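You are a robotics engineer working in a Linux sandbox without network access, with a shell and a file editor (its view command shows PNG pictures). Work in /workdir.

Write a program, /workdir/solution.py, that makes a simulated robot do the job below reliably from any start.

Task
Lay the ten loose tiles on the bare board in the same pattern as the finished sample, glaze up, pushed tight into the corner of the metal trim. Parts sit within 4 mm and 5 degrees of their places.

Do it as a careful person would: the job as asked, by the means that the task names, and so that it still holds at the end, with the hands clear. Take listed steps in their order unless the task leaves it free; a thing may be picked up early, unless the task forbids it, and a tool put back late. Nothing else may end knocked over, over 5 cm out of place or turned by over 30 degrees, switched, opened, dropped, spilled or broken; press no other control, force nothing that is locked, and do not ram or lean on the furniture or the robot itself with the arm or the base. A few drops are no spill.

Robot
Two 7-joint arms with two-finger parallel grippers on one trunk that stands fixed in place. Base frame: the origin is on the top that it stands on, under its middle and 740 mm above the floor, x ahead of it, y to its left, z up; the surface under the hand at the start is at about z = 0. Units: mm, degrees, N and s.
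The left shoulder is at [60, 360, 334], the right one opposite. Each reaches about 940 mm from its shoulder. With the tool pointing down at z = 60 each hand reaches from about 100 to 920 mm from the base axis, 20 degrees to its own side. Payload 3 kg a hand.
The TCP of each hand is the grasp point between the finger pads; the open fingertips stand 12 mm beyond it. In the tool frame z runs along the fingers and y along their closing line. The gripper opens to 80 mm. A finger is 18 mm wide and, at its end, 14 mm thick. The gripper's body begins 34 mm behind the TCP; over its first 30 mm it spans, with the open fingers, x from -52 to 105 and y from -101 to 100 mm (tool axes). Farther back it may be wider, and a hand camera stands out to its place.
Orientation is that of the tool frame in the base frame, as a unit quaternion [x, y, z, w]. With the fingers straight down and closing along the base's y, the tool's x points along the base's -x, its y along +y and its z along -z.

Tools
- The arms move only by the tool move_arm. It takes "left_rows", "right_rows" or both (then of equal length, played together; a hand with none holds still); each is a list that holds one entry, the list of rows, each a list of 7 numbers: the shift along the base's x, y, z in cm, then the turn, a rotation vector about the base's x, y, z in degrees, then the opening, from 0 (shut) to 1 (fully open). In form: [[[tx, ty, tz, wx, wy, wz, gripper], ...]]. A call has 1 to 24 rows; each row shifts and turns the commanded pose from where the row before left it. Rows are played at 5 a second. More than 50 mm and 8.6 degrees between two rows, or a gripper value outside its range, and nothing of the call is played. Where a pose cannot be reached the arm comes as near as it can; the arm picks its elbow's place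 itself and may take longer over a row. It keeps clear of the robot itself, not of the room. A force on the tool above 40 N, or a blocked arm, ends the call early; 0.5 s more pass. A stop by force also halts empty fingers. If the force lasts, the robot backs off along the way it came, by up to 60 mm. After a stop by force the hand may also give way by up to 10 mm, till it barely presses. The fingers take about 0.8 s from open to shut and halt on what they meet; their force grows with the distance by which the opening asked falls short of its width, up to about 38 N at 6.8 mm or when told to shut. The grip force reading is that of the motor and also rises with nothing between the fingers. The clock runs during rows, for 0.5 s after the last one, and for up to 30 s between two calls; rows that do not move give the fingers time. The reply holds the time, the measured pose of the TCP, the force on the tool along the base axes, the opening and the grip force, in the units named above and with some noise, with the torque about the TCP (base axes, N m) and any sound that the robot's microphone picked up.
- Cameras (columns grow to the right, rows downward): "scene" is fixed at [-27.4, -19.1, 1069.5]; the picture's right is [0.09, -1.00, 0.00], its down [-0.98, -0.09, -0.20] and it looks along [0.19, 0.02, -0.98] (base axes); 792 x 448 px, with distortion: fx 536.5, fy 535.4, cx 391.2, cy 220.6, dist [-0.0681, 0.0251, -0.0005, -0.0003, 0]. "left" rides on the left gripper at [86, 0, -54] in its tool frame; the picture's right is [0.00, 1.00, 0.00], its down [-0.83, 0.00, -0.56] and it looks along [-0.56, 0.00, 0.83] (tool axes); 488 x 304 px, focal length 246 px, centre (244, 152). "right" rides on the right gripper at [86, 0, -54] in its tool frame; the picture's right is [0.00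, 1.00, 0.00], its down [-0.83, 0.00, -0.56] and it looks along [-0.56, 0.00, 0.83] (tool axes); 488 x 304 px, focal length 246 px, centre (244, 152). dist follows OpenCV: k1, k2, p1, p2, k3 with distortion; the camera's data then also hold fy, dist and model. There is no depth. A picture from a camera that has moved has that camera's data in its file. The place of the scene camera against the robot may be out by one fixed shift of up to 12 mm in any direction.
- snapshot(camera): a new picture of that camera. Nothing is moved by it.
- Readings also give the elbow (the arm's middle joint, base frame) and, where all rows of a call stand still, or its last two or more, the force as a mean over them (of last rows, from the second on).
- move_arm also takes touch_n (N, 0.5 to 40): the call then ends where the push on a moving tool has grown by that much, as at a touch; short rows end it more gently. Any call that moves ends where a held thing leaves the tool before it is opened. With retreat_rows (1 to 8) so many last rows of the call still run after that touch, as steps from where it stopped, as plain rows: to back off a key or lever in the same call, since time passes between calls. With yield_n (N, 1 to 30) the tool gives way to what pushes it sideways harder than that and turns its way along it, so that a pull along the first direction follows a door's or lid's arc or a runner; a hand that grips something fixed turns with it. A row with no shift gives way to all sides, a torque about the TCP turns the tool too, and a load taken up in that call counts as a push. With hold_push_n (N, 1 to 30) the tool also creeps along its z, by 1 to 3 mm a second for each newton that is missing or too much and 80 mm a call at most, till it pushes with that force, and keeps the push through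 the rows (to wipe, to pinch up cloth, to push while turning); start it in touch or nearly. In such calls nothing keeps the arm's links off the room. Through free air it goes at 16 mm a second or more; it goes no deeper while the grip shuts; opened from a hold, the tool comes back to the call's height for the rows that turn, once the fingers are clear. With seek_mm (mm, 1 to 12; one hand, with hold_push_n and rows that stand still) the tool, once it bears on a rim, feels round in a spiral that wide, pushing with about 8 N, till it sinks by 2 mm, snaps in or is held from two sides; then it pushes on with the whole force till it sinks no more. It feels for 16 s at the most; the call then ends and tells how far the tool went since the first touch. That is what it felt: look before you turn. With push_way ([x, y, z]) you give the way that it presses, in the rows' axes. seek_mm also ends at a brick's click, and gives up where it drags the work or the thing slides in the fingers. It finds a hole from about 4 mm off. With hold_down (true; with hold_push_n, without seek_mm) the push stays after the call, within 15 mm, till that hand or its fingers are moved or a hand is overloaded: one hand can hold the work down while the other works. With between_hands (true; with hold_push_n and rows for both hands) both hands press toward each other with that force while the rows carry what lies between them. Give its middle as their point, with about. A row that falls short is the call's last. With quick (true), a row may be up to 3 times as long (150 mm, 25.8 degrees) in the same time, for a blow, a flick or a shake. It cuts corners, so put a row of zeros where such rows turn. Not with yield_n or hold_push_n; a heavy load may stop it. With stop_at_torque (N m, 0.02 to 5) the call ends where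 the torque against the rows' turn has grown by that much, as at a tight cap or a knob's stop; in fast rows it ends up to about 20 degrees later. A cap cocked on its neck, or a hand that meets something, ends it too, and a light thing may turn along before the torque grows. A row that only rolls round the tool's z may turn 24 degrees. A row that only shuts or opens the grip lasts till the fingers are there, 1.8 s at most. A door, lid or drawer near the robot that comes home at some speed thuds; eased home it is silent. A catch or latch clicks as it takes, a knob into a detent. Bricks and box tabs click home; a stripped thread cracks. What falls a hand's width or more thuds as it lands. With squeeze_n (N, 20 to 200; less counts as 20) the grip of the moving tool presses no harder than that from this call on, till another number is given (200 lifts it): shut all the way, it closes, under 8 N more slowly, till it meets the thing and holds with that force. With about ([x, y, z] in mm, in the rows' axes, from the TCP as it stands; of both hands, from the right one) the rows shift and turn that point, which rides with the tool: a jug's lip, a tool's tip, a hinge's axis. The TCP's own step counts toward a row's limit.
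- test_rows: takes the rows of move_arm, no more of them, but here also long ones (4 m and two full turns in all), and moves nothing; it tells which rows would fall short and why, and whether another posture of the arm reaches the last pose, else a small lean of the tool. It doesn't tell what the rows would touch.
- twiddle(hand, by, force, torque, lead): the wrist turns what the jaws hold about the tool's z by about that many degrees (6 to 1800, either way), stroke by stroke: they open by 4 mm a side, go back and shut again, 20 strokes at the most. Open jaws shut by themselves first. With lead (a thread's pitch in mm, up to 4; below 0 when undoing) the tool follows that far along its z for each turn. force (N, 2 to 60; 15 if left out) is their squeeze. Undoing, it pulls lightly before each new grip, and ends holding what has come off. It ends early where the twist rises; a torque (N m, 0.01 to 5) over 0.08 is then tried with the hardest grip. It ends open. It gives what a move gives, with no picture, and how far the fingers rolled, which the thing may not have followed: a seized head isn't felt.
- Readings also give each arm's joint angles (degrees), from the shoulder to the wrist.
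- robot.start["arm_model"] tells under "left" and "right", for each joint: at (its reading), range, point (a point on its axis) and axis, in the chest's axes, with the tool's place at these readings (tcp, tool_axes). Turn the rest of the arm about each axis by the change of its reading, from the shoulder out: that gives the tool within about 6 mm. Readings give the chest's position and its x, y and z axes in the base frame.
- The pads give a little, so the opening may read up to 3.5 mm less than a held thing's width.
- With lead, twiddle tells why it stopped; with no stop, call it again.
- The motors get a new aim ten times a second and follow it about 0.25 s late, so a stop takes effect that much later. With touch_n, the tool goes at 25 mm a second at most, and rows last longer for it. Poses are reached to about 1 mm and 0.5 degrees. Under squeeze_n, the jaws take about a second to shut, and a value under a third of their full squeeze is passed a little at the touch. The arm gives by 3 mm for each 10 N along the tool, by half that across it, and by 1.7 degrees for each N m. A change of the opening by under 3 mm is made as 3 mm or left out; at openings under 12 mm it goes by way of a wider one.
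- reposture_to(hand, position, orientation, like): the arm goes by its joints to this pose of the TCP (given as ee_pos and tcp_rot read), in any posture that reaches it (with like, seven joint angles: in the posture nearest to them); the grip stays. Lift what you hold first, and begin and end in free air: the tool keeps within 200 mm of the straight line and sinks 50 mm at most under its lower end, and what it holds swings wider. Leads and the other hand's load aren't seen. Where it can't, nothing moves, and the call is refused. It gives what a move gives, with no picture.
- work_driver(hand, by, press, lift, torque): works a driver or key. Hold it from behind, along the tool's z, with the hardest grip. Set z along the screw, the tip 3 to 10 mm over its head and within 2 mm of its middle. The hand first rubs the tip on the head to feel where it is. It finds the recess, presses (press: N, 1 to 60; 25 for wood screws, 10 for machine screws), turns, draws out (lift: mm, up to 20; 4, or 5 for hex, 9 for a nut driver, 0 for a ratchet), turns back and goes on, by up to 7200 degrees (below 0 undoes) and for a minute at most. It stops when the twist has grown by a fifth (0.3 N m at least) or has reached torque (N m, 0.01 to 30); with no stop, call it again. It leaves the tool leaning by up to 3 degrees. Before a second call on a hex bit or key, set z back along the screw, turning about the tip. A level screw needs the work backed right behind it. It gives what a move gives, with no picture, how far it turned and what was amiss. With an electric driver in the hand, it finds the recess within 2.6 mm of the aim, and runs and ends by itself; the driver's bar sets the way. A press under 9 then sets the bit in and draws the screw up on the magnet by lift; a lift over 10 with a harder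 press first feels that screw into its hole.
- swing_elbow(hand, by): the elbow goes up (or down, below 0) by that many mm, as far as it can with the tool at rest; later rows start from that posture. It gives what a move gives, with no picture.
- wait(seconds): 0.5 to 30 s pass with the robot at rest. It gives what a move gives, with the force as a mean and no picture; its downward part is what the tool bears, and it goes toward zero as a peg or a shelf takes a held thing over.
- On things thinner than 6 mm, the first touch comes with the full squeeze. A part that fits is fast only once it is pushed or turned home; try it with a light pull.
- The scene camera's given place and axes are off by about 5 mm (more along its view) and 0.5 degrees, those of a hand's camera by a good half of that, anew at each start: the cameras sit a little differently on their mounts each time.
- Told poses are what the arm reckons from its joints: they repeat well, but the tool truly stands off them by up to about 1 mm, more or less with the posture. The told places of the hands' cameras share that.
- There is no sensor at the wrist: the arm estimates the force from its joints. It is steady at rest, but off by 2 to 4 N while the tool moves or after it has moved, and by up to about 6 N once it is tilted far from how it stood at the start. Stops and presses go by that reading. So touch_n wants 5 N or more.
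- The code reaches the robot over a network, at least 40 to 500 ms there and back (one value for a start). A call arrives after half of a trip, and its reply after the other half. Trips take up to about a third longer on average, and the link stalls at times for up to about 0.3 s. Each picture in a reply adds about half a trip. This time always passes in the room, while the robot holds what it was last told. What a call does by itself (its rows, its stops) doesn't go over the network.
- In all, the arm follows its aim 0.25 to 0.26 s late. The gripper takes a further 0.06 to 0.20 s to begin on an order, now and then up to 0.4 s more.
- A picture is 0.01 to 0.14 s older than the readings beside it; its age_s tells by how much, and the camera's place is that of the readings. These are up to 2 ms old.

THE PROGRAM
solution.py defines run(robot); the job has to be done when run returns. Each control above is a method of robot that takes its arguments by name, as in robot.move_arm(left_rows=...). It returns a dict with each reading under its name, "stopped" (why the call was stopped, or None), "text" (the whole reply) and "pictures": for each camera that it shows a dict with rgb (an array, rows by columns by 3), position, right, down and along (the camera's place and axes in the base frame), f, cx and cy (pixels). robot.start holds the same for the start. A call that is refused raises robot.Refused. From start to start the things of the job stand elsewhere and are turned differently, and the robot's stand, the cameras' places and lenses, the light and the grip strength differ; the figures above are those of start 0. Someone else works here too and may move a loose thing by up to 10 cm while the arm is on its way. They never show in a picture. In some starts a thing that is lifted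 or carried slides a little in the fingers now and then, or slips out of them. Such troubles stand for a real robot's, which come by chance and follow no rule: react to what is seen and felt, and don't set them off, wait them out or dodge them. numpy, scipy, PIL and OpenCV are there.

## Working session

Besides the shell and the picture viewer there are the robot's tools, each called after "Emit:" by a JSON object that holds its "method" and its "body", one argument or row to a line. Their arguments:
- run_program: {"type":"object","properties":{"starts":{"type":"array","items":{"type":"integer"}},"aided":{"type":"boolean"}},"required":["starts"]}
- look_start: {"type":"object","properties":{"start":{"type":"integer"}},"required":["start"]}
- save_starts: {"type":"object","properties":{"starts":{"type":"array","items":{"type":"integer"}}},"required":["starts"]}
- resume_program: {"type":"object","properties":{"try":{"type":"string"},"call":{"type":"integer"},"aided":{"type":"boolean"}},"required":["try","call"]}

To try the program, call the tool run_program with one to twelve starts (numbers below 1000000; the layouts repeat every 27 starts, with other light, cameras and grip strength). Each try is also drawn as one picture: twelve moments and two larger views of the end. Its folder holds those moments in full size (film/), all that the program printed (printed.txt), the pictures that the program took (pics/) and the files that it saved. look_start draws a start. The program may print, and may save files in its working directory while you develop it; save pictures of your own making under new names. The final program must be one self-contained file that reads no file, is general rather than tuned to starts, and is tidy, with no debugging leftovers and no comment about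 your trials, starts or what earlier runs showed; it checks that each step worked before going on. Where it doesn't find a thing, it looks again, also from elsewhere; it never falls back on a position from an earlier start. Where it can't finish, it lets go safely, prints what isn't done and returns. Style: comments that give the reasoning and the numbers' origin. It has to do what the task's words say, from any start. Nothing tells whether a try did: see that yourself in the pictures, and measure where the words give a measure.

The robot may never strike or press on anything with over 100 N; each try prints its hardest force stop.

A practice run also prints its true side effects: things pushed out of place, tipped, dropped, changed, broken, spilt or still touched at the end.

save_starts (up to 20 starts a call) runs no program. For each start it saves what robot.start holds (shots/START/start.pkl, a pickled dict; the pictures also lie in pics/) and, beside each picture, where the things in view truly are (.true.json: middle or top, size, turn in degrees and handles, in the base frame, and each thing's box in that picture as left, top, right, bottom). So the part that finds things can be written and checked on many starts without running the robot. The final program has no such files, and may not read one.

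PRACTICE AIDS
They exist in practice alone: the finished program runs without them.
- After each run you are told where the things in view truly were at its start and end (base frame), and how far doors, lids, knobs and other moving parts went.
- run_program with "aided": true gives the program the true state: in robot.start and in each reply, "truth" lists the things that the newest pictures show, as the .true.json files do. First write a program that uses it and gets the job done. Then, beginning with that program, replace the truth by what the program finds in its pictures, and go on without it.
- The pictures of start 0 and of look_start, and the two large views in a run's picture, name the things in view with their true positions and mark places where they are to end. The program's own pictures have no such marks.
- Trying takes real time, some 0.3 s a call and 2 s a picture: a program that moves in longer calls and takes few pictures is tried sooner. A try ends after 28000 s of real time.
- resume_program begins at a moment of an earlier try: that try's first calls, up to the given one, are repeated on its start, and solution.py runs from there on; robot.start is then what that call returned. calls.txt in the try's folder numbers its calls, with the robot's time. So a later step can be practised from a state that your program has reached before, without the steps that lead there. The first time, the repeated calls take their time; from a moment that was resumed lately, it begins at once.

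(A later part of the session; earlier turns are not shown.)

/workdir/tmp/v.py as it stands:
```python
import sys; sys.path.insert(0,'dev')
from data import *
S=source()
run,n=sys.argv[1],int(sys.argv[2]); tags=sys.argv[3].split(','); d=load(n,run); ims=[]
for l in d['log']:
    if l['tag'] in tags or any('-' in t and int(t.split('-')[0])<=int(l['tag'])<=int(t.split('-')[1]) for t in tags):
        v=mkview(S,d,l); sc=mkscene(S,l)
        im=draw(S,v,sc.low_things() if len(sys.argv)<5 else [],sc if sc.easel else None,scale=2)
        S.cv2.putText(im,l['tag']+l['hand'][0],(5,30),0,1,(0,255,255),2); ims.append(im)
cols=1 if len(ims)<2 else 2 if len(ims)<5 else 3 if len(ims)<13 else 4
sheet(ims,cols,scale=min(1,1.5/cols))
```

View /workdir/tmp/o.png

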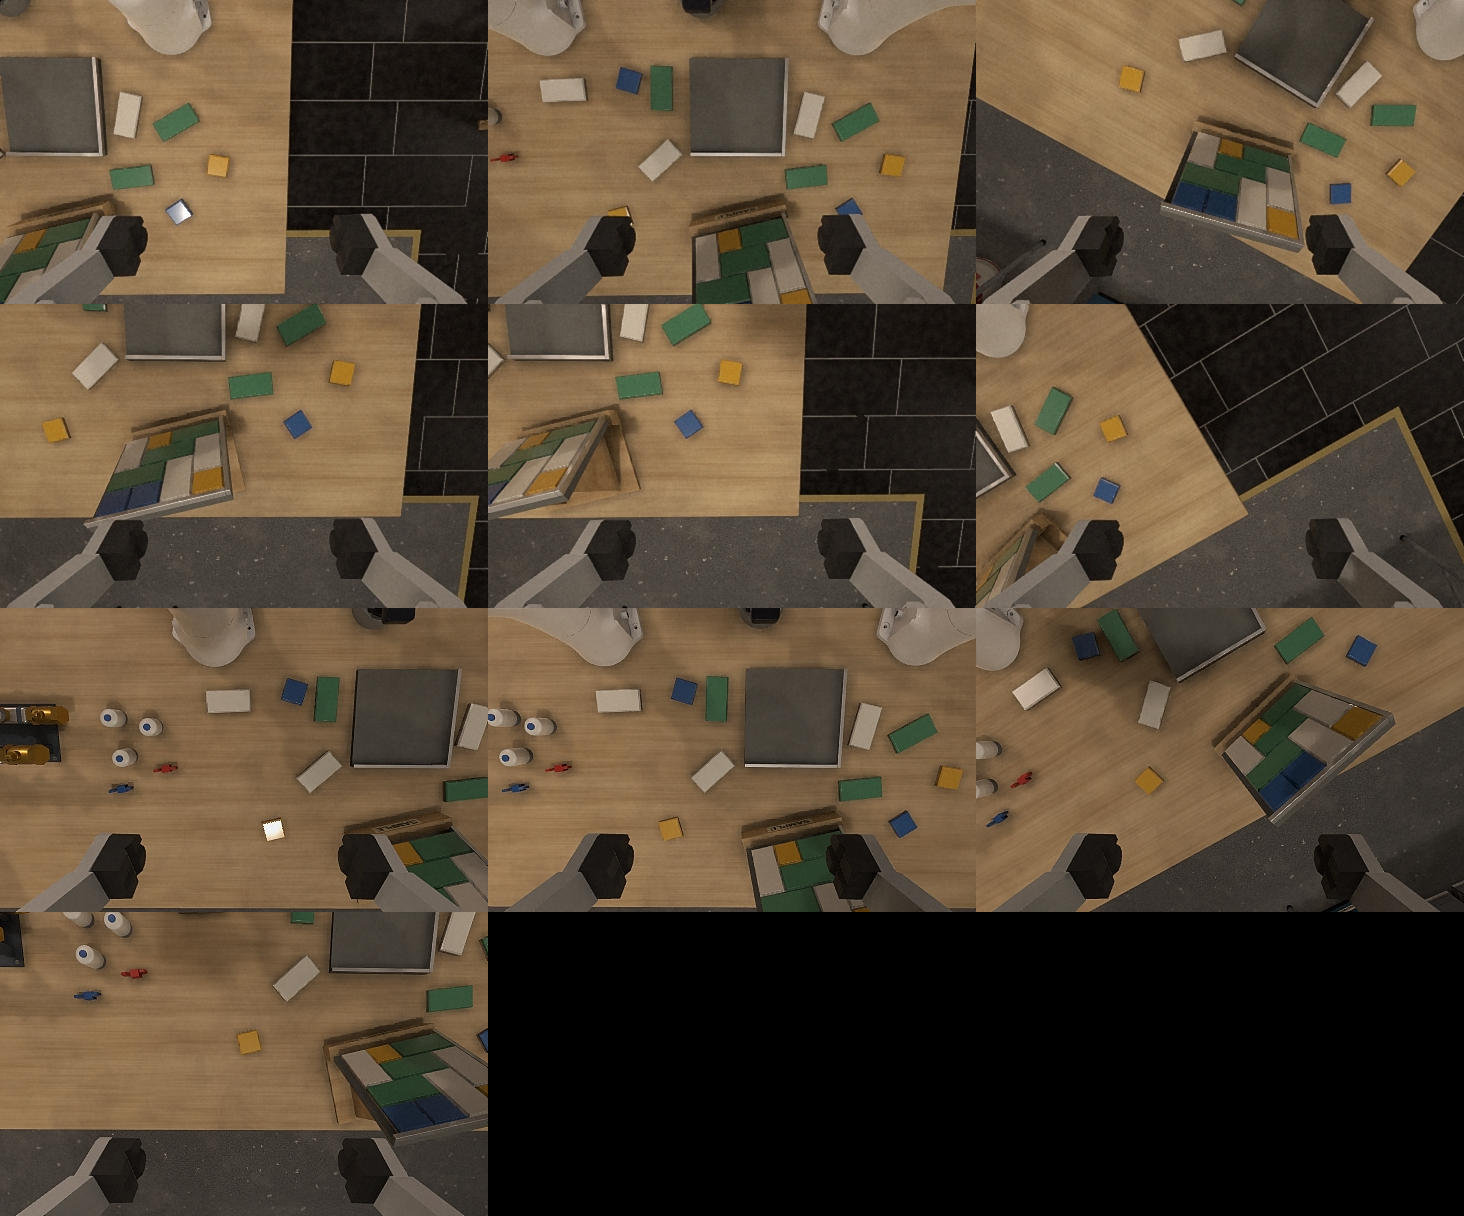

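```bash
cd /workdir && awk -F'[[ ]' '($2>=57 && $2<=135) || ($2>=395 && $2<=402) || ($2>=455 && $2<=480)' runs/019_start169/log.txt | cut -c1-250; python3 tmp/v.py 019 169 100-123
```

```text
[57 107s] get_to_know easel [608.8 -94.3   0.   -7.8   0. ] board [328.6 -12.5   0.  -90.1   0. ] missing [] clutter [([288.0, -993.0], [396.0, 618.0, 332.0]), ([240.0, -1086.0], [50.0, 38.0, 52.0]), ([246.0, -690.0], [100.0, 100.0, 132.0]), ([267.0,
[57 107s] working_spot [  0. -24.] (11s)
[59 129s] board_correction [0.3 0.6] 0.2 q[1.0] 
[61 133s] lower [455.9 -12.1  14. ] off [ 0.3 -0.2  0.2] dF [ 1.4 -1.1 -0.2]
[64 138s] stroke l[426.6 -12.7  59.   -0.1   0. ]c0.0 F [5.8 1.1 0.4] 
[66 141s] inspect board [307.5 -13.  -89.9] q[1.0]  
[66 141s] fetch yellow square tile l[ 420.3 -228.3   12.9  176.7    0. ]c0.0 -> l[ 232.9   44.4   25.6 -179.9    0. ]c0.6 grip -0 cost 1.2 (3s)
[70 151s] tile_correction yellow square tile [0.2 0.6] 0.0 q[0.97] 
[72 155s] lower [ 420.5 -227.6   12.9] off [ 0.1 -0.1  0.3] dF [ 0.7 -0.5 -0.5]
[76 161s] board_correction [-0.4  0.5] 0.2 q[1.0] 
[78 165s] move_arm | stopped in row 8 (left hand): the force on the tool changed by as much as was asked
[78 165s] lower [232.5  44.9  25.6] off [-0.  -0.4  0.3] dF [-0.4  0.6  0.4]
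[81 167s] tile_correction yellow square tile [-0.5  0.5] 0.4 q[0.92] 
[84 173s] board_correction [ 0.1 -0.4] 0.1 q[1.0] 
[86 176s] lower [232.5   4.9  26.7] off [-0.2  0.  -0.1] dF [-0.2 -0.9  0. ]
[89 182s] stroke l[232.4  33.7  71.7 -89.9   0. ]c0.3 F [ 1.3 -2.6  0.2] 
[91 185s] board_correction [-0.1  0.4] -0.0 q[0.95] 
[93 188s] lower [271.8  66.8  26.7] off [-0.1 -0.2  0.3] dF [1.8 1.1 0.1]
[96 192s] stroke l[260.6  66.4  71.7   0.1   0. ]c0.6 F [ 3.  -0.6 -0.1] 
[98 194s] inspect board [307.6 -12.7 -90. ] q[0.97] [-0.4  0.1  0. ] 
[98 194s] fetch white oblong tile l[ 296.1 -215.8   12.9  146.     0. ]c0.0 -> l[250.1 -15.2  25.6 -90.    0. ]c0.0 grip -0 cost 0.0 
[101 203s] tile_correction white oblong tile [-0.   0.4] 0.0 q[0.94] 
[103 207s] lower [ 296.  -215.5   12.9] off [0.3 0.1 0.4] dF [ 0.6 -1.1  0.1]
[105 210s] move_arm | stopped in row 2 (left hand): the held thing left the tool; the commanded pose is now the measured one
[105 210s] PRINT Looking again: a tile slipped out of the fingers. q [0.94]
[115 231s] take_stock board [307.6 -12.7   0.  -90.    0. ] g[349 381   0  57   0] y[481 199   0  78   0] w[357 226   0  91   0] g[ 93 134   0  67   0] g[  81 -117    0   30    0] b[ 347 -332    0   28    0] b[212 279   0  11   0] w[ 228 -456    0   
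[115 231s] aside white oblong tile r[ 108.8  119.9   25.6 -112.5    0. ]c0.7 -> r[220.  180.   12.9   0.    0. ]c0.0 grip -0 cost 3.4 (3s)
[123 257s] PRINT Looking again: the white oblong tile isn't where it should be. q [0.27]
[131 273s] take_stock board [307.2 -13.    0.  -89.9   0. ] g[349 381   0  57   0] y[481 199   0  78   0] w[356 226   0  91   0] g[ 93 134   0  67   0] g[  82 -118    0   30    0] b[ 347 -332    0   28    0] b[211 279   0  10   0] w[ 228 -456    0   
[131 273s] fetch white oblong tile r[356.2 226.   12.9  91.3   0. ]c0.0 -> r[249.8 -15.6  25.6  90.1   0. ]c0.1 grip -0 cost 0.9 (3s)
[133 284s] tile_correction white oblong tile [-0.2 -0.1] 0.1 q[0.87] 
[135 287s] lower [356.  226.   12.9] off [0.4 0.1 0.2] dF [2.3 1.6 0.8]
[398 770s] board_correction [-0.2  0.8] -0.0 q[0.96] 
[400 774s] move_arm | stopped in row 6 (left hand): the force on the tool changed by as much as was asked
[400 774s] lower [ 259.1 -108.3   25.6] off [0.2 0.2 5.2] dF [1.2 0.8 1.5]
[460 880s] tile_correction white oblong tile [1.1 0.6] 0.1 q[0.77] 
[462 885s] lower [ 250.6 -424.2   15.8] off [-0.2 -0.4  0.2] dF [ 0.6 -2.5  1. ]
[464 888s] PRINT Looking again: no clear way for the right arm. q [0.77]
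[467 893s] move_arm | stopped in row 5 (right hand): the force on the tool changed by as much as was asked
[467 893s] lower [ 250.5 -424.2   15.8] off [-0.4  0.  -0.1] dF [2.4 1.3 1. ]
```

View /workdir/tmp/o.png

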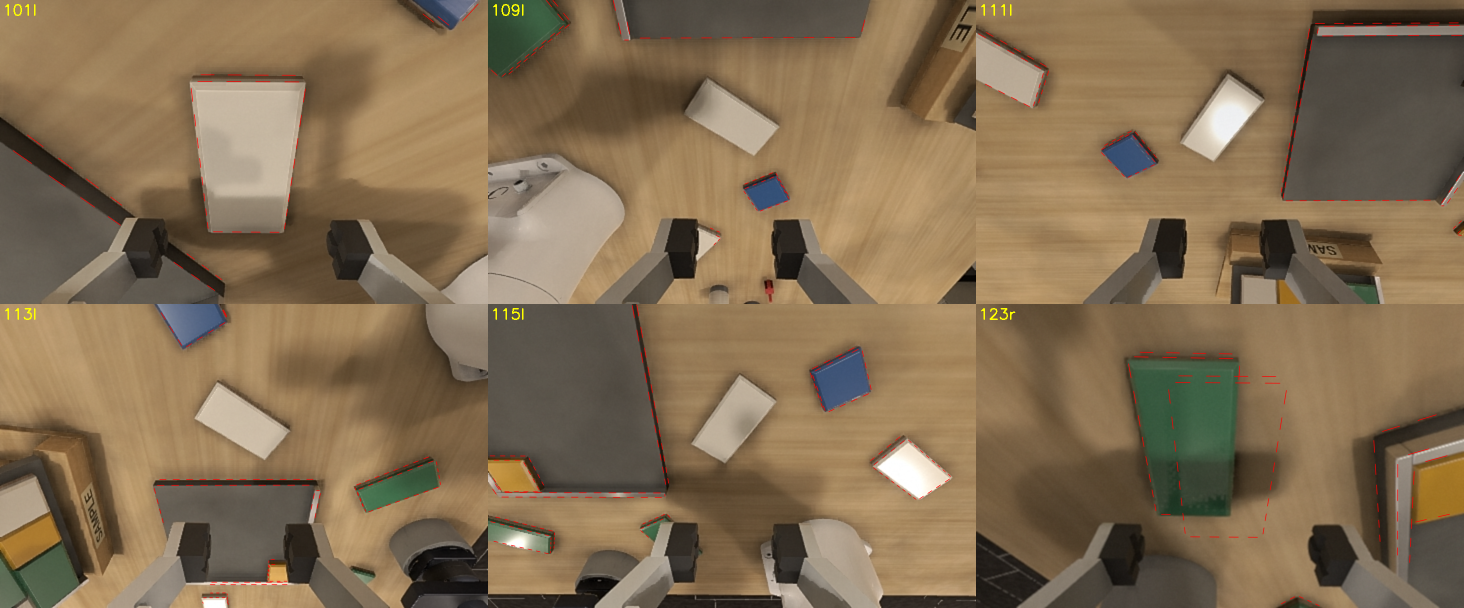

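```bash
cd /workdir && wc -l src/*.py && cat src/00_head.py src/10_things.py src/20_arm.py
```

```text
   100 src/00_head.py
   236 src/10_things.py
   188 src/20_arm.py
   248 src/30_plan.py
   215 src/40_see.py
   229 src/45_find.py
   130 src/50_move.py
   120 src/55_ways.py
   188 src/58_look.py
   258 src/60_choose.py
   293 src/70_job.py
  2205 total
"""Lay ten loose tiles on the bare board in the pattern of the finished sample.

The hand cameras survey the table and find the board, the sample and the tiles. The pattern is
read off the sample, counted from the corner of its trim. Working outward from the corner of the
board's trim, each tile is set down a finger's thickness short of its place, pushed home from its
two open sides, and measured before the next one is fetched.

Units are mm, degrees and N. A pose is a 4 x 4 matrix in the base frame.
"""
import collections
import contextlib
import copy
import heapq
import itertools

import cv2
import numpy as np
from scipy import ndimage
from scipy.spatial.transform import Rotation

HANDS = ("left", "right")


class Trouble(Exception):
    """A step did not work out; the robot looks again and tries anew."""

    blame = 0.3                  # added to that way's cost: enough to try an equally good one


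class Blocked(Trouble):
    """A move did not work out, so that way is to be shunned."""

    blame = 2.5


# ---------------------------------------------------------------------------------------------
# Poses
# ---------------------------------------------------------------------------------------------

def shift(x=0.0, y=0.0, z=0.0):
    pose = np.eye(4)
    pose[:3, 3] = x, y, z
    return pose


def turn(axis, degrees):
    i, j = {"x": (1, 2), "y": (2, 0), "z": (0, 1)}[axis]
    c, s = np.cos(np.radians(degrees)), np.sin(np.radians(degrees))
    pose = np.eye(4)
    pose[[i, i, j, j], [i, j, i, j]] = c, -s, s, c
    return pose


def flat_pose(x, y, yaw, z=0.0):
    return shift(x, y, z) @ turn("z", yaw)


def nudge(step):
    """The pose of a shift (first three numbers) and a rotation vector (last three)."""
    pose = shift(*step[:3])
    pose[:3, :3] = Rotation.from_rotvec(step[3:], degrees=True).as_matrix()
    return pose


def inverse(pose):
    return np.linalg.inv(pose)


def apply(pose, points):
    return np.asarray(points, float) @ pose[:3, :3].T + pose[:3, 3]


def yaw_of(pose):
    return np.degrees(np.arctan2(pose[1, 0], pose[0, 0]))


def tilt_of(pose):
    return np.degrees(np.arccos(np.clip(pose[..., 2, 2], -1, 1)))


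def wrap(degrees, period=360):
    return (degrees + period / 2) % period - period / 2


def length(vectors):
    return np.linalg.norm(vectors, axis=-1)


def step_between(a, b):
    """Shift and rotation vector, in base axes, that lead from pose a to pose b."""
    spin = Rotation.from_matrix(b[:3, :3] @ a[:3, :3].T).as_rotvec(degrees=True)
    return b[:3, 3] - a[:3, 3], spin


def apart(a, b):
    """Level distance between two poses."""
    return length(a[:2, 3] - b[:2, 3])


FINGERS_DOWN = turn("y", 180)


# ---------------------------------------------------------------------------------------------
# The things of the job. Their sizes are measured on the parts; their places are always seen.
# ---------------------------------------------------------------------------------------------

CELLS, PITCH, JOINT = 4, 52.0, 1.0   # the pattern has 4 x 4 cells; a tile is a joint short of them
TILE_CELLS = {"yellow": 1, "blue": 1, "green": 2, "white": 2}
TILE_HEIGHT, TILE_RIM = 12.0, 9.5    # the rim is where the glaze's bevel meets the side
GLAZE_LINE = 5.0                     # below this a tile's side is bare clay
BOARD_TOP, TRIM_TOP, TRIM_WIDTH = 12.7, 24.0, 8.0
LEVELS = (0, BOARD_TOP, BOARD_TOP + TILE_HEIGHT)    # where a tile that has fallen can lie flat
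BOARD_INSIDE = 218.0                 # from the trim's inner face to the open edge opposite
BOARD_MIDDLE = shift(*[(BOARD_INSIDE - TRIM_WIDTH) / 2] * 2)
# The sample is a tiled board like ours that leans on an easel. This is the middle of its glazed
# face in the easel's frame, which lies under the easel's middle with x pointing to its back.
FACE_ON_EASEL = shift(-29.4, 0, 156.4) @ turn("z", 180) @ turn("y", 60)

LOW_MARGIN = 2.5                     # kept beside tiles and trim: the errors of seeing and moving
TALLEST = 340.0                      # what is allowed for where things are unknown: the easel and a third
TALL_MARGIN = 7.0                    # kept round the easel and other people's things


def box(pose, low, high, sideways=0.0, upward=0.0):
    """A box as (pose of its middle, half sizes), grown by margins."""
    low, high = np.array(low, float), np.array(high, float)
    return pose @ shift(*(low + high) / 2), (high - low) / 2 + (sideways, sideways, upward)


def box_gaps(balls, boxes):
    """Gap between each ball (..., 4) and the nearest of the boxes."""
    gaps = np.full(balls.shape[:-1], np.inf)
    for pose, half in boxes:
        beyond = np.abs((balls[..., :3] - pose[:3, 3]) @ pose[:3, :3]) - half
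        gaps = np.minimum(gaps, length(np.maximum(beyond, 0)) + np.minimum(beyond.max(-1), 0))
    return gaps - balls[..., 3]


def as_balls(points, radius=0.0):
    return np.concatenate([points, np.full((*np.shape(points)[:-1], 1), radius)], -1)


def pieces(path, z, size):
    """A level path cut into pieces of about a given size: (pieces, two ends, xyz)."""
    cut = []
    for a, b in zip(path, path[1:]):
        points = np.linspace((*a, z), (*b, z), int(length(np.subtract(a, b)) / size) + 2)
        cut += zip(points, points[1:])
    return np.array(cut)


class Tile:
    """A tile one or two cells long. Its frame is under its middle, x along its length."""

    def __init__(self, colour, pose):
        self.colour, self.cells, self.pose = colour, TILE_CELLS[colour], pose
        self.half = (np.array([self.cells, 1]) * PITCH - JOINT) / 2
        self.symmetry = 90 * self.cells     # turned by this, it looks the same
        self.outline = self.half * [(1, 1), (-1, 1), (-1, -1), (1, -1), (1, 1)]

    def __str__(self):
        return f"{self.colour} {'square' if self.cells == 1 else 'oblong'} tile"

    def at(self, pose):
        return Tile(self.colour, pose)

    def flat(self, level):
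        return self.at(flat_pose(*self.pose[:2, 3], yaw_of(self.pose), level))

    def is_askew(self):
        return tilt_of(self.pose) > 3

    def boxes(self, margin=LOW_MARGIN):
        return [box(self.pose, (*-self.half, 0), (*self.half, TILE_HEIGHT), margin)]

    def solids(self):
        return [box(self.pose, (*-self.half, 0), (*self.half, TILE_RIM))]

    def edges(self):
        return np.vstack([pieces(self.outline, z, 14) for z in (TILE_RIM, 0)])

    def corners(self):
        return apply(self.pose, np.c_[self.outline[:4], np.zeros(4)])

    def balls(self):
        """Balls that fill the tile."""
        r = TILE_HEIGHT / 2 - 0.5
        xs, ys = (np.linspace(r - half, half - r, n)
                  for half, n in zip(self.half, (2 * self.cells + 1, 3)))
        return as_balls(apply(self.pose, [(x, y, TILE_HEIGHT / 2) for x in xs for y in ys]), r)


class CloseUp(Tile):
    """A tile from close by, where its bevel and its glaze line show as edges of their own."""

    def __init__(self, tile):
        super().__init__(tile.colour, tile.pose)
        self.top = self.half - (TILE_HEIGHT - TILE_RIM)

    def solids(self):
        return super().solids() + [box(self.pose, (*-self.top, 0), (*self.top, TILE_HEIGHT))]

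    def edges(self):
        return np.vstack([super().edges(), pieces(self.outline, GLAZE_LINE, 14),
                          pieces(np.sign(self.outline) * self.top, TILE_HEIGHT, 14)])


class Board:
    """Its frame is under the inner corner of its trim, x and y along the two strips."""

    def __init__(self, pose):
        self.pose = pose

    def middle(self):
        return (self.pose @ BOARD_MIDDLE)[:3, 3]

    def boxes(self, margin=LOW_MARGIN):
        low = -TRIM_WIDTH, -TRIM_WIDTH, 0
        return [box(self.pose, low, high, margin) for high in (
            (BOARD_INSIDE, BOARD_INSIDE, BOARD_TOP), (0, BOARD_INSIDE, TRIM_TOP),
            (BOARD_INSIDE, 0, TRIM_TOP))]

    def solids(self):
        return self.boxes(0)

    def edges(self):
        a, b = -TRIM_WIDTH, BOARD_INSIDE
        return np.vstack([pieces([(b, 0), (b, b), (0, b)], BOARD_TOP, 20),
                          pieces([(a, b), (a, a), (b, a), (b, 0), (0, 0), (0, b), (a, b)], TRIM_TOP, 20),
                          pieces([(a, a), (b, a), (b, b), (a, b), (a, a)], 0, 20)])


class Work:
    """The board and its tiles as one thing."""

    def __init__(self, board, tiles):
        self.pose = board.pose
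        self.parts = [Board(np.eye(4))]
        self.parts += [CloseUp(tile.at(inverse(board.pose) @ tile.pose)) for tile in tiles]

    def __str__(self):
        return "board"

    def solids(self):
        return [(self.pose @ pose, half) for part in self.parts for pose, half in part.solids()]

    def edges(self):
        return np.vstack([apply(part.pose, part.edges()) for part in self.parts])


class Easel:
    def __init__(self, pose):
        self.pose = pose

    def boxes(self, margin=TALL_MARGIN):
        """Foot plate, front ledge, prop and the sample itself."""
        return [box(self.pose, (-100, -120, 0), (100, 120, 13), margin, margin),
                box(self.pose, (-100, -120, 0), (-66, 120, 46), margin, margin),
                box(self.pose, (0, -113, 0), (75, 113, 200), margin, margin),
                box(self.pose @ FACE_ON_EASEL, (-114, -114, -TRIM_TOP), (114, 114, 0), margin, margin)]

    def solids(self):
        return self.boxes(0)


class Scene:
    """What is believed to be where."""

    def __init__(self):
        self.board = self.easel = None
        self.loose, self.laid = [], []
        self.places = []                    # the pattern: tiles in the board's frame, in order
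        self.table = None                   # outline of the table top
        self.clutter = []                   # boxes round other people's things
        self.fenced = [(-1500, 1500)]       # stretches of y that are only passed high up

    def low_things(self):
        return self.loose + self.laid + ([self.board] if self.board else [])

    def tall_boxes(self):
        fences = [box(np.eye(4), (-400, low, 0), (1100, high, TALLEST)) for low, high in self.fenced]
        return fences + self.clutter + (self.easel.boxes() if self.easel else [])

    def low_boxes(self, without=None):
        return [each for thing in self.low_things() if thing is not without for each in thing.boxes()]

    def solids(self, without=()):
        """What can hide something from a camera."""
        things = [thing for thing in self.low_things() + [self.easel] if thing not in without]
        return [each for thing in things for each in thing.solids()]

    def strays(self):
        """The loose tiles that lie on the board, wholly or in part."""
        return [tile for tile in self.loose if tile.pose[2, 3] > 2
                and box_gaps(tile.flat(0).balls(), self.board.solids()).min() < 2]

    def perched(self):
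        """The loose tiles that don't simply lie on the table or the board."""
        return [tile for tile in self.loose if not self.bears(tile)]

    def bears(self, tile):
        on_board = box_gaps(as_balls(tile.pose[:3, 3]), self.board.solids()[:1]) < 1
        return not tile.is_askew() and (on_board or tile.pose[2, 3] < 2)

    def missing(self):
        """The colours of the tiles that the pattern needs and that aren't accounted for."""
        have = collections.Counter(tile.colour for tile in self.loose + self.laid)
        return list((collections.Counter(place.colour for place in self.places) - have).elements())

    def accept(self, tile):
        """Counts a tile as laid. Once it lies tight, its place is surer than any measurement."""
        tile.pose = self.board.pose @ self.places[len(self.laid)].pose
        self.loose.remove(tile)
        self.laid.append(tile)

    def move_board(self, pose):
        """The board takes along what lies on it."""
        change = pose @ inverse(self.board.pose)
        for thing in self.laid + self.strays() + [self.board]:
            thing.pose = change @ thing.pose

    def supposing(self, board, laid, loose):
        """A scene to plan in, with the board at a pose and tiles laid at places on it."""
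        scene = copy.copy(self)
        scene.board, scene.loose = Board(board), loose
        scene.laid = [place.at(board @ place.pose) for place in laid]
        return scene

    def without(self, tile):
        scene = copy.copy(self)
        scene.loose = [other for other in self.loose if other is not tile]
        return scene

    def inside_table(self, point):
        """How far inside the table's edge a point is."""
        return cv2.pointPolygonTest(self.table, (float(point[0]), float(point[1])), True)


# ---------------------------------------------------------------------------------------------
# The arms: kinematics and outline
# ---------------------------------------------------------------------------------------------

# Link lengths are the distances between the joint points of robot.start["arm_model"].
UPPER_ARM, FOREARM, ELBOW_OFFSET, WRIST_OFFSET, WRIST_TO_TCP = 316.0, 384.0, 82.5, 88.0, 207.0
# Each joint's frame in the frame before it (modified Denavit-Hartenberg convention).
JOINT_FRAMES = [turn("x", twist) @ shift(a, 0, d) for twist, a, d in (
    (0, 0, 0), (-90, 0, 0), (90, 0, UPPER_ARM), (90, ELBOW_OFFSET, 0),
    (-90, -ELBOW_OFFSET, FOREARM), (90, 0, 0), (90, WRIST_OFFSET, 0))]
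FINGER_TIP, FINGER_WIDTH, FINGER_THICKNESS, FULL_OPENING = 12.0, 18.0, 14.0, 80.0

# The robot's outline as balls (x, y, z, radius), sized from side views of it.
LINK_BALLS = [np.array(balls, float) for balls in (
    [(0, -75, 0, 56), (0, -30, 0, 60), (0, -25, -65, 60), (0, -5, -120, 58), (0, 0, -170, 57)],
    [(0, 0, 30, 60), (0, 0, 75, 56), (0, -65, 25, 60), (0, -120, 5, 58), (0, -170, 0, 57)],
    [(0, 0, -100, 58), (30, 20, -55, 58), (82, 25, 0, 55), (82, 60, 0, 52)],
    [(0, 0, 25, 55), (0, 0, 60, 52), (-45, 45, 25, 58), (-82, 100, 0, 57)],
    [(0, 0, -225, 56), (0, 35, -185, 48), (0, 72, -140, 33), (0, 84, -100, 31), (0, 88, -58, 36),
     (0, 35, 0, 50), (0, 80, 0, 50)],
    [(0, 0, 0, 50), (45, 0, 0, 48), (88, 38, 0, 46), (88, -10, 0, 46)],
    [(0, 0, 50, 46), (0, 0, 80, 45)])]
HAND_BALLS = np.array(
    [(0, y, z, 25) for y in (-79, -53, -27, 0, 27, 53, 79) for z in (-57, -92)]
    + [(91, 0, -70, 21), (62, 0, -84, 12), (38, 0, -94, 14), (-27, 0, -62, 25),
       (0, 62, -135, 30), (0, -62, -135, 30)], float)
PEDESTAL_BALLS = np.array(       # from the foot of an arm's first axis
    [(0, 0, 15, 74), (-2, 0, 65, 66), (0, 0, 115, 58), (-60, 0, 65, 66), (-55, 38, 15, 56),
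     (-55, -38, 15, 56), (-105, 42, 15, 54), (-105, -42, 15, 54)], float)
POST_BALLS = np.array(           # the post between the arms: foot, cross bar and leaning pole
    [(0, 0, 18, 52), (0, 0, 55, 44)]
    + [(x, y, 93, 20) for x in (-100, -65, -30, 5, 35, 63) for y in (-11, 11)]
    + [(-0.26 * rise, 0, 115 + rise, 25) for rise in range(0, 780, 30)], float)


def finger_balls(opening):
    """Small balls along the edges of the two fingertips, larger ones up the fingers."""
    r = 3.0
    inner, outer = opening / 2 + r, opening / 2 + FINGER_THICKNESS - r
    across = FINGER_WIDTH / 2 - r
    one = [(x, y, z, r) for x in (-across, across) for y in (inner, outer)
           for z in (FINGER_TIP - r, 0)]
    one += [(0, opening / 2 + 10, -12, 10), (0, opening / 2 + 17, -26, 11)]
    return np.vstack([one, np.multiply(one, (1, -1, 1, 1))])


def carry_balls(poses, balls):
    """Balls given in a frame, at each of n poses of that frame: (n, balls, 4)."""
    centres = (poses[:, :3, :3] @ balls[:, :3].T).transpose(0, 2, 1) + poses[:, None, :3, 3]
    return np.concatenate([centres, np.broadcast_to(balls[:, 3:], (*centres.shape[:2], 1))], -1)


def ball_gaps(a, b):
    """Least gap between the balls a (n, i, 4) and b (n or 1, j, 4), for each n."""
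    p, q = a[..., :3], b[..., :3]
    squares = (p * p).sum(-1)[:, :, None] + (q * q).sum(-1)[:, None] - 2 * p @ q.transpose(0, 2, 1)
    return (np.sqrt(np.maximum(squares, 0)) - a[:, :, None, 3] - b[:, None, :, 3]).min((1, 2))


class Arm:
    """One arm. A posture is its seven angles about the z axes of JOINT_FRAMES."""

    def __init__(self, name, start):
        model = start["arm_model"][name]
        self.name = name
        self.side = 1 if name == "left" else -1
        self.shoulder = np.add(start["chest position"], model["point"][0])
        # The left arm and its readings mirror the right one.
        self.signs = np.array([-self.side, 1, -self.side, -1, -self.side, -1, -self.side])
        self.zeros = np.array([0, 0, 0, 0, 0, 180, 0])
        self.limits = np.sort(self.posture_of(np.transpose(model["range"])), axis=0)
        self.tool_frame = shift(z=WRIST_TO_TCP) @ turn("z", 180)
        mirrors = itertools.cycle([(1, -self.side, 1, 1), (1, 1, -self.side, 1)])
        self.link_balls = [balls * mirror for balls, mirror in zip(LINK_BALLS, mirrors)]
        # Pointing outward with the hand half a metre up, the arm is out of the other one's way.
        self.parked = np.array([90 * self.side, 12, 0, -75, 0, 87, 0], float)
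        self.opening = FULL_OPENING
        self.letdowns = []                  # (tool pose, blame) where a step has failed
        self.refusals = []                  # pairs of postures that the controller wouldn't link
        self.chance = np.random.default_rng(0)
        self.read(start)
        self.aim = self.pose                # the commanded pose, which rows count from
        picture = start["pictures"][name]
        camera = shift(*picture["position"])
        axes = np.transpose([picture["right"], picture["down"], picture["along"]])
        camera[:3, :3] = Rotation.from_matrix(axes).as_matrix()
        self.mount = inverse(self.pose) @ camera    # the camera in the tool frame; refined later
        self.woods = []                     # the table's colour in each of its pictures

    def posture_of(self, readings):
        return self.zeros + self.signs * np.asarray(readings, float)

    def readings_of(self, posture):
        return ((posture - self.zeros) * self.signs).tolist()

    def read(self, reply):
        self.posture = self.posture_of(reply[self.name + "_joint angles"])
        self.pose = shift(*reply[self.name + "_ee_pos"])
        self.pose[:3, :3] = Rotation.from_quat(reply[self.name + "_tcp_rot"]).as_matrix()
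        self.width = reply[self.name + "_gripper_width"]

    def is_parked(self):
        return np.abs(self.posture - self.parked).max() < 10

    def idleness(self):
        """A small penalty for changing arms."""
        return 0.8 * self.is_parked()

    def frames(self, postures):
        """Poses of the seven links and of the tool, each (n, 4, 4)."""
        angles = np.radians(np.atleast_2d(postures))
        pose = shift(*self.shoulder)[None]
        frames = []
        for joint_frame, angle in zip(JOINT_FRAMES, angles.T):
            spin = np.tile(np.eye(4), (len(angle), 1, 1))
            spin[:, 0, 0] = spin[:, 1, 1] = np.cos(angle)
            spin[:, 1, 0], spin[:, 0, 1] = np.sin(angle), -np.sin(angle)
            pose = pose @ joint_frame @ spin
            frames.append(pose)
        return frames + [pose @ self.tool_frame]

    def tool_at(self, posture):
        return self.frames(posture)[-1][0]

    def balls(self, frames):
        """The outline of each link and of the hand."""
        return [carry_balls(*pair) for pair in zip(frames, self.link_balls + [HAND_BALLS])]

    def outline(self, posture):
        return np.concatenate(self.balls(self.frames(posture)), axis=1)

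    def postures_for(self, tool):
        """All postures that put the tool at a pose, one for every 4 degrees of the spare joint.

        The wrist lies on a circle round the tool's axis. Its distance from the shoulder fixes
        the elbow's angle; the other joints then follow in closed form, with two ways each for
        the wrist's bend and for the shoulder.
        """
        flange = tool @ inverse(self.tool_frame)
        outward = flange[:3, :3].T @ ((flange[:3, 3] - self.shoulder) * (1, 1, 0))
        q7 = np.radians(np.arange(-180, 180, 4.0)) - np.arctan2(outward[1], outward[0])
        q7, bend, flip = (a.ravel() for a in np.meshgrid(q7, (1, -1), (1, -1)))

        def mix(angle, a, b):
            return np.cos(angle)[:, None] * a + np.sin(angle)[:, None] * b

        def dot(a, b):
            return (a * b).sum(-1)

        x6, y6 = mix(-q7, flange[:3, 0], flange[:3, 1]), -flange[:3, 2]
        back = self.shoulder - (flange[:3, 3] - WRIST_OFFSET * x6)
        upper, lower = np.hypot(UPPER_ARM, ELBOW_OFFSET), np.hypot(FOREARM, ELBOW_OFFSET)
        with np.errstate(invalid="ignore"):     # out of reach gives NaN, which is sorted out below
            q4 = (np.arctan2(UPPER_ARM, ELBOW_OFFSET) + np.arctan2(FOREARM, ELBOW_OFFSET) - 2 * np.pi
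                  + np.arccos((upper ** 2 + lower ** 2 - dot(back, back)) / (2 * upper * lower)))
            back_x = ELBOW_OFFSET * (1 - np.cos(q4)) - UPPER_ARM * np.sin(q4)
            back_y = ELBOW_OFFSET * np.sin(q4) - UPPER_ARM * np.cos(q4) - FOREARM
            u, v = dot(back, x6), dot(back, y6)
            q6 = np.arctan2(u, v) + bend * np.arccos(back_y / np.hypot(u, v))
            z5, x5 = mix(q6, y6, x6), mix(-q6, x6, y6)
            x4 = (back - back_y[:, None] * z5) / back_x[:, None]
            q5 = np.arctan2(dot(np.cross(x4, x5), z5), dot(x4, x5))
            x3, z3 = mix(-q4, x4, z5), mix(q4, z5, x4)
            q1 = np.arctan2(flip * z3[:, 1], flip * z3[:, 0])
            q2 = flip * np.arccos(np.clip(z3[:, 2], -1, 1))
            q3 = np.arctan2(flip * np.cross(z3, x3)[:, 2], -flip * x3[:, 2])
            middle = self.limits.mean(0)
            postures = middle + wrap(np.degrees([q1, q2, q3, q4, q5, q6, q7]).T - middle)
            return postures[self.joint_room(postures).min(-1) > 2]

    def joint_room(self, postures):
        return np.minimum(postures - self.limits[0], self.limits[1] - postures)

    def awkwardness(self, postures):
        """0 to 1 for an easy posture; more near a joint's end or a singularity, or twisted."""
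        frames = self.frames(postures)
        axes = np.stack([frame[:, :3, 2] for frame in frames[:7]], 1)
        levers = np.stack([frames[7][:, :3, 3] - frame[:, :3, 3] for frame in frames[:7]], 1)
        jacobian = np.concatenate([np.cross(axes, levers) / UPPER_ARM, axes], -1)
        agility = np.linalg.svd(jacobian, compute_uv=False)[:, -1]
        cramped = np.clip(1 - self.joint_room(postures) / (20, 15, 20, 10, 20, 15, 25), 0, 1)
        twist = np.abs(frames[3][:, 2, 2]) + np.abs(postures[:, [2, 4]]).sum(-1) / 180
        low_elbow = np.clip((450 - frames[3][:, 2, 3]) / 100, 0, None)
        leaning_back = np.clip((-35 - postures[:, 1]) / 8, 0, None)
        stiff = np.clip(1 - agility / 0.22, 0, 1)
        return 4 * (cramped ** 2).sum(-1) + 8 * stiff ** 2 + twist + low_elbow + leaning_back
```

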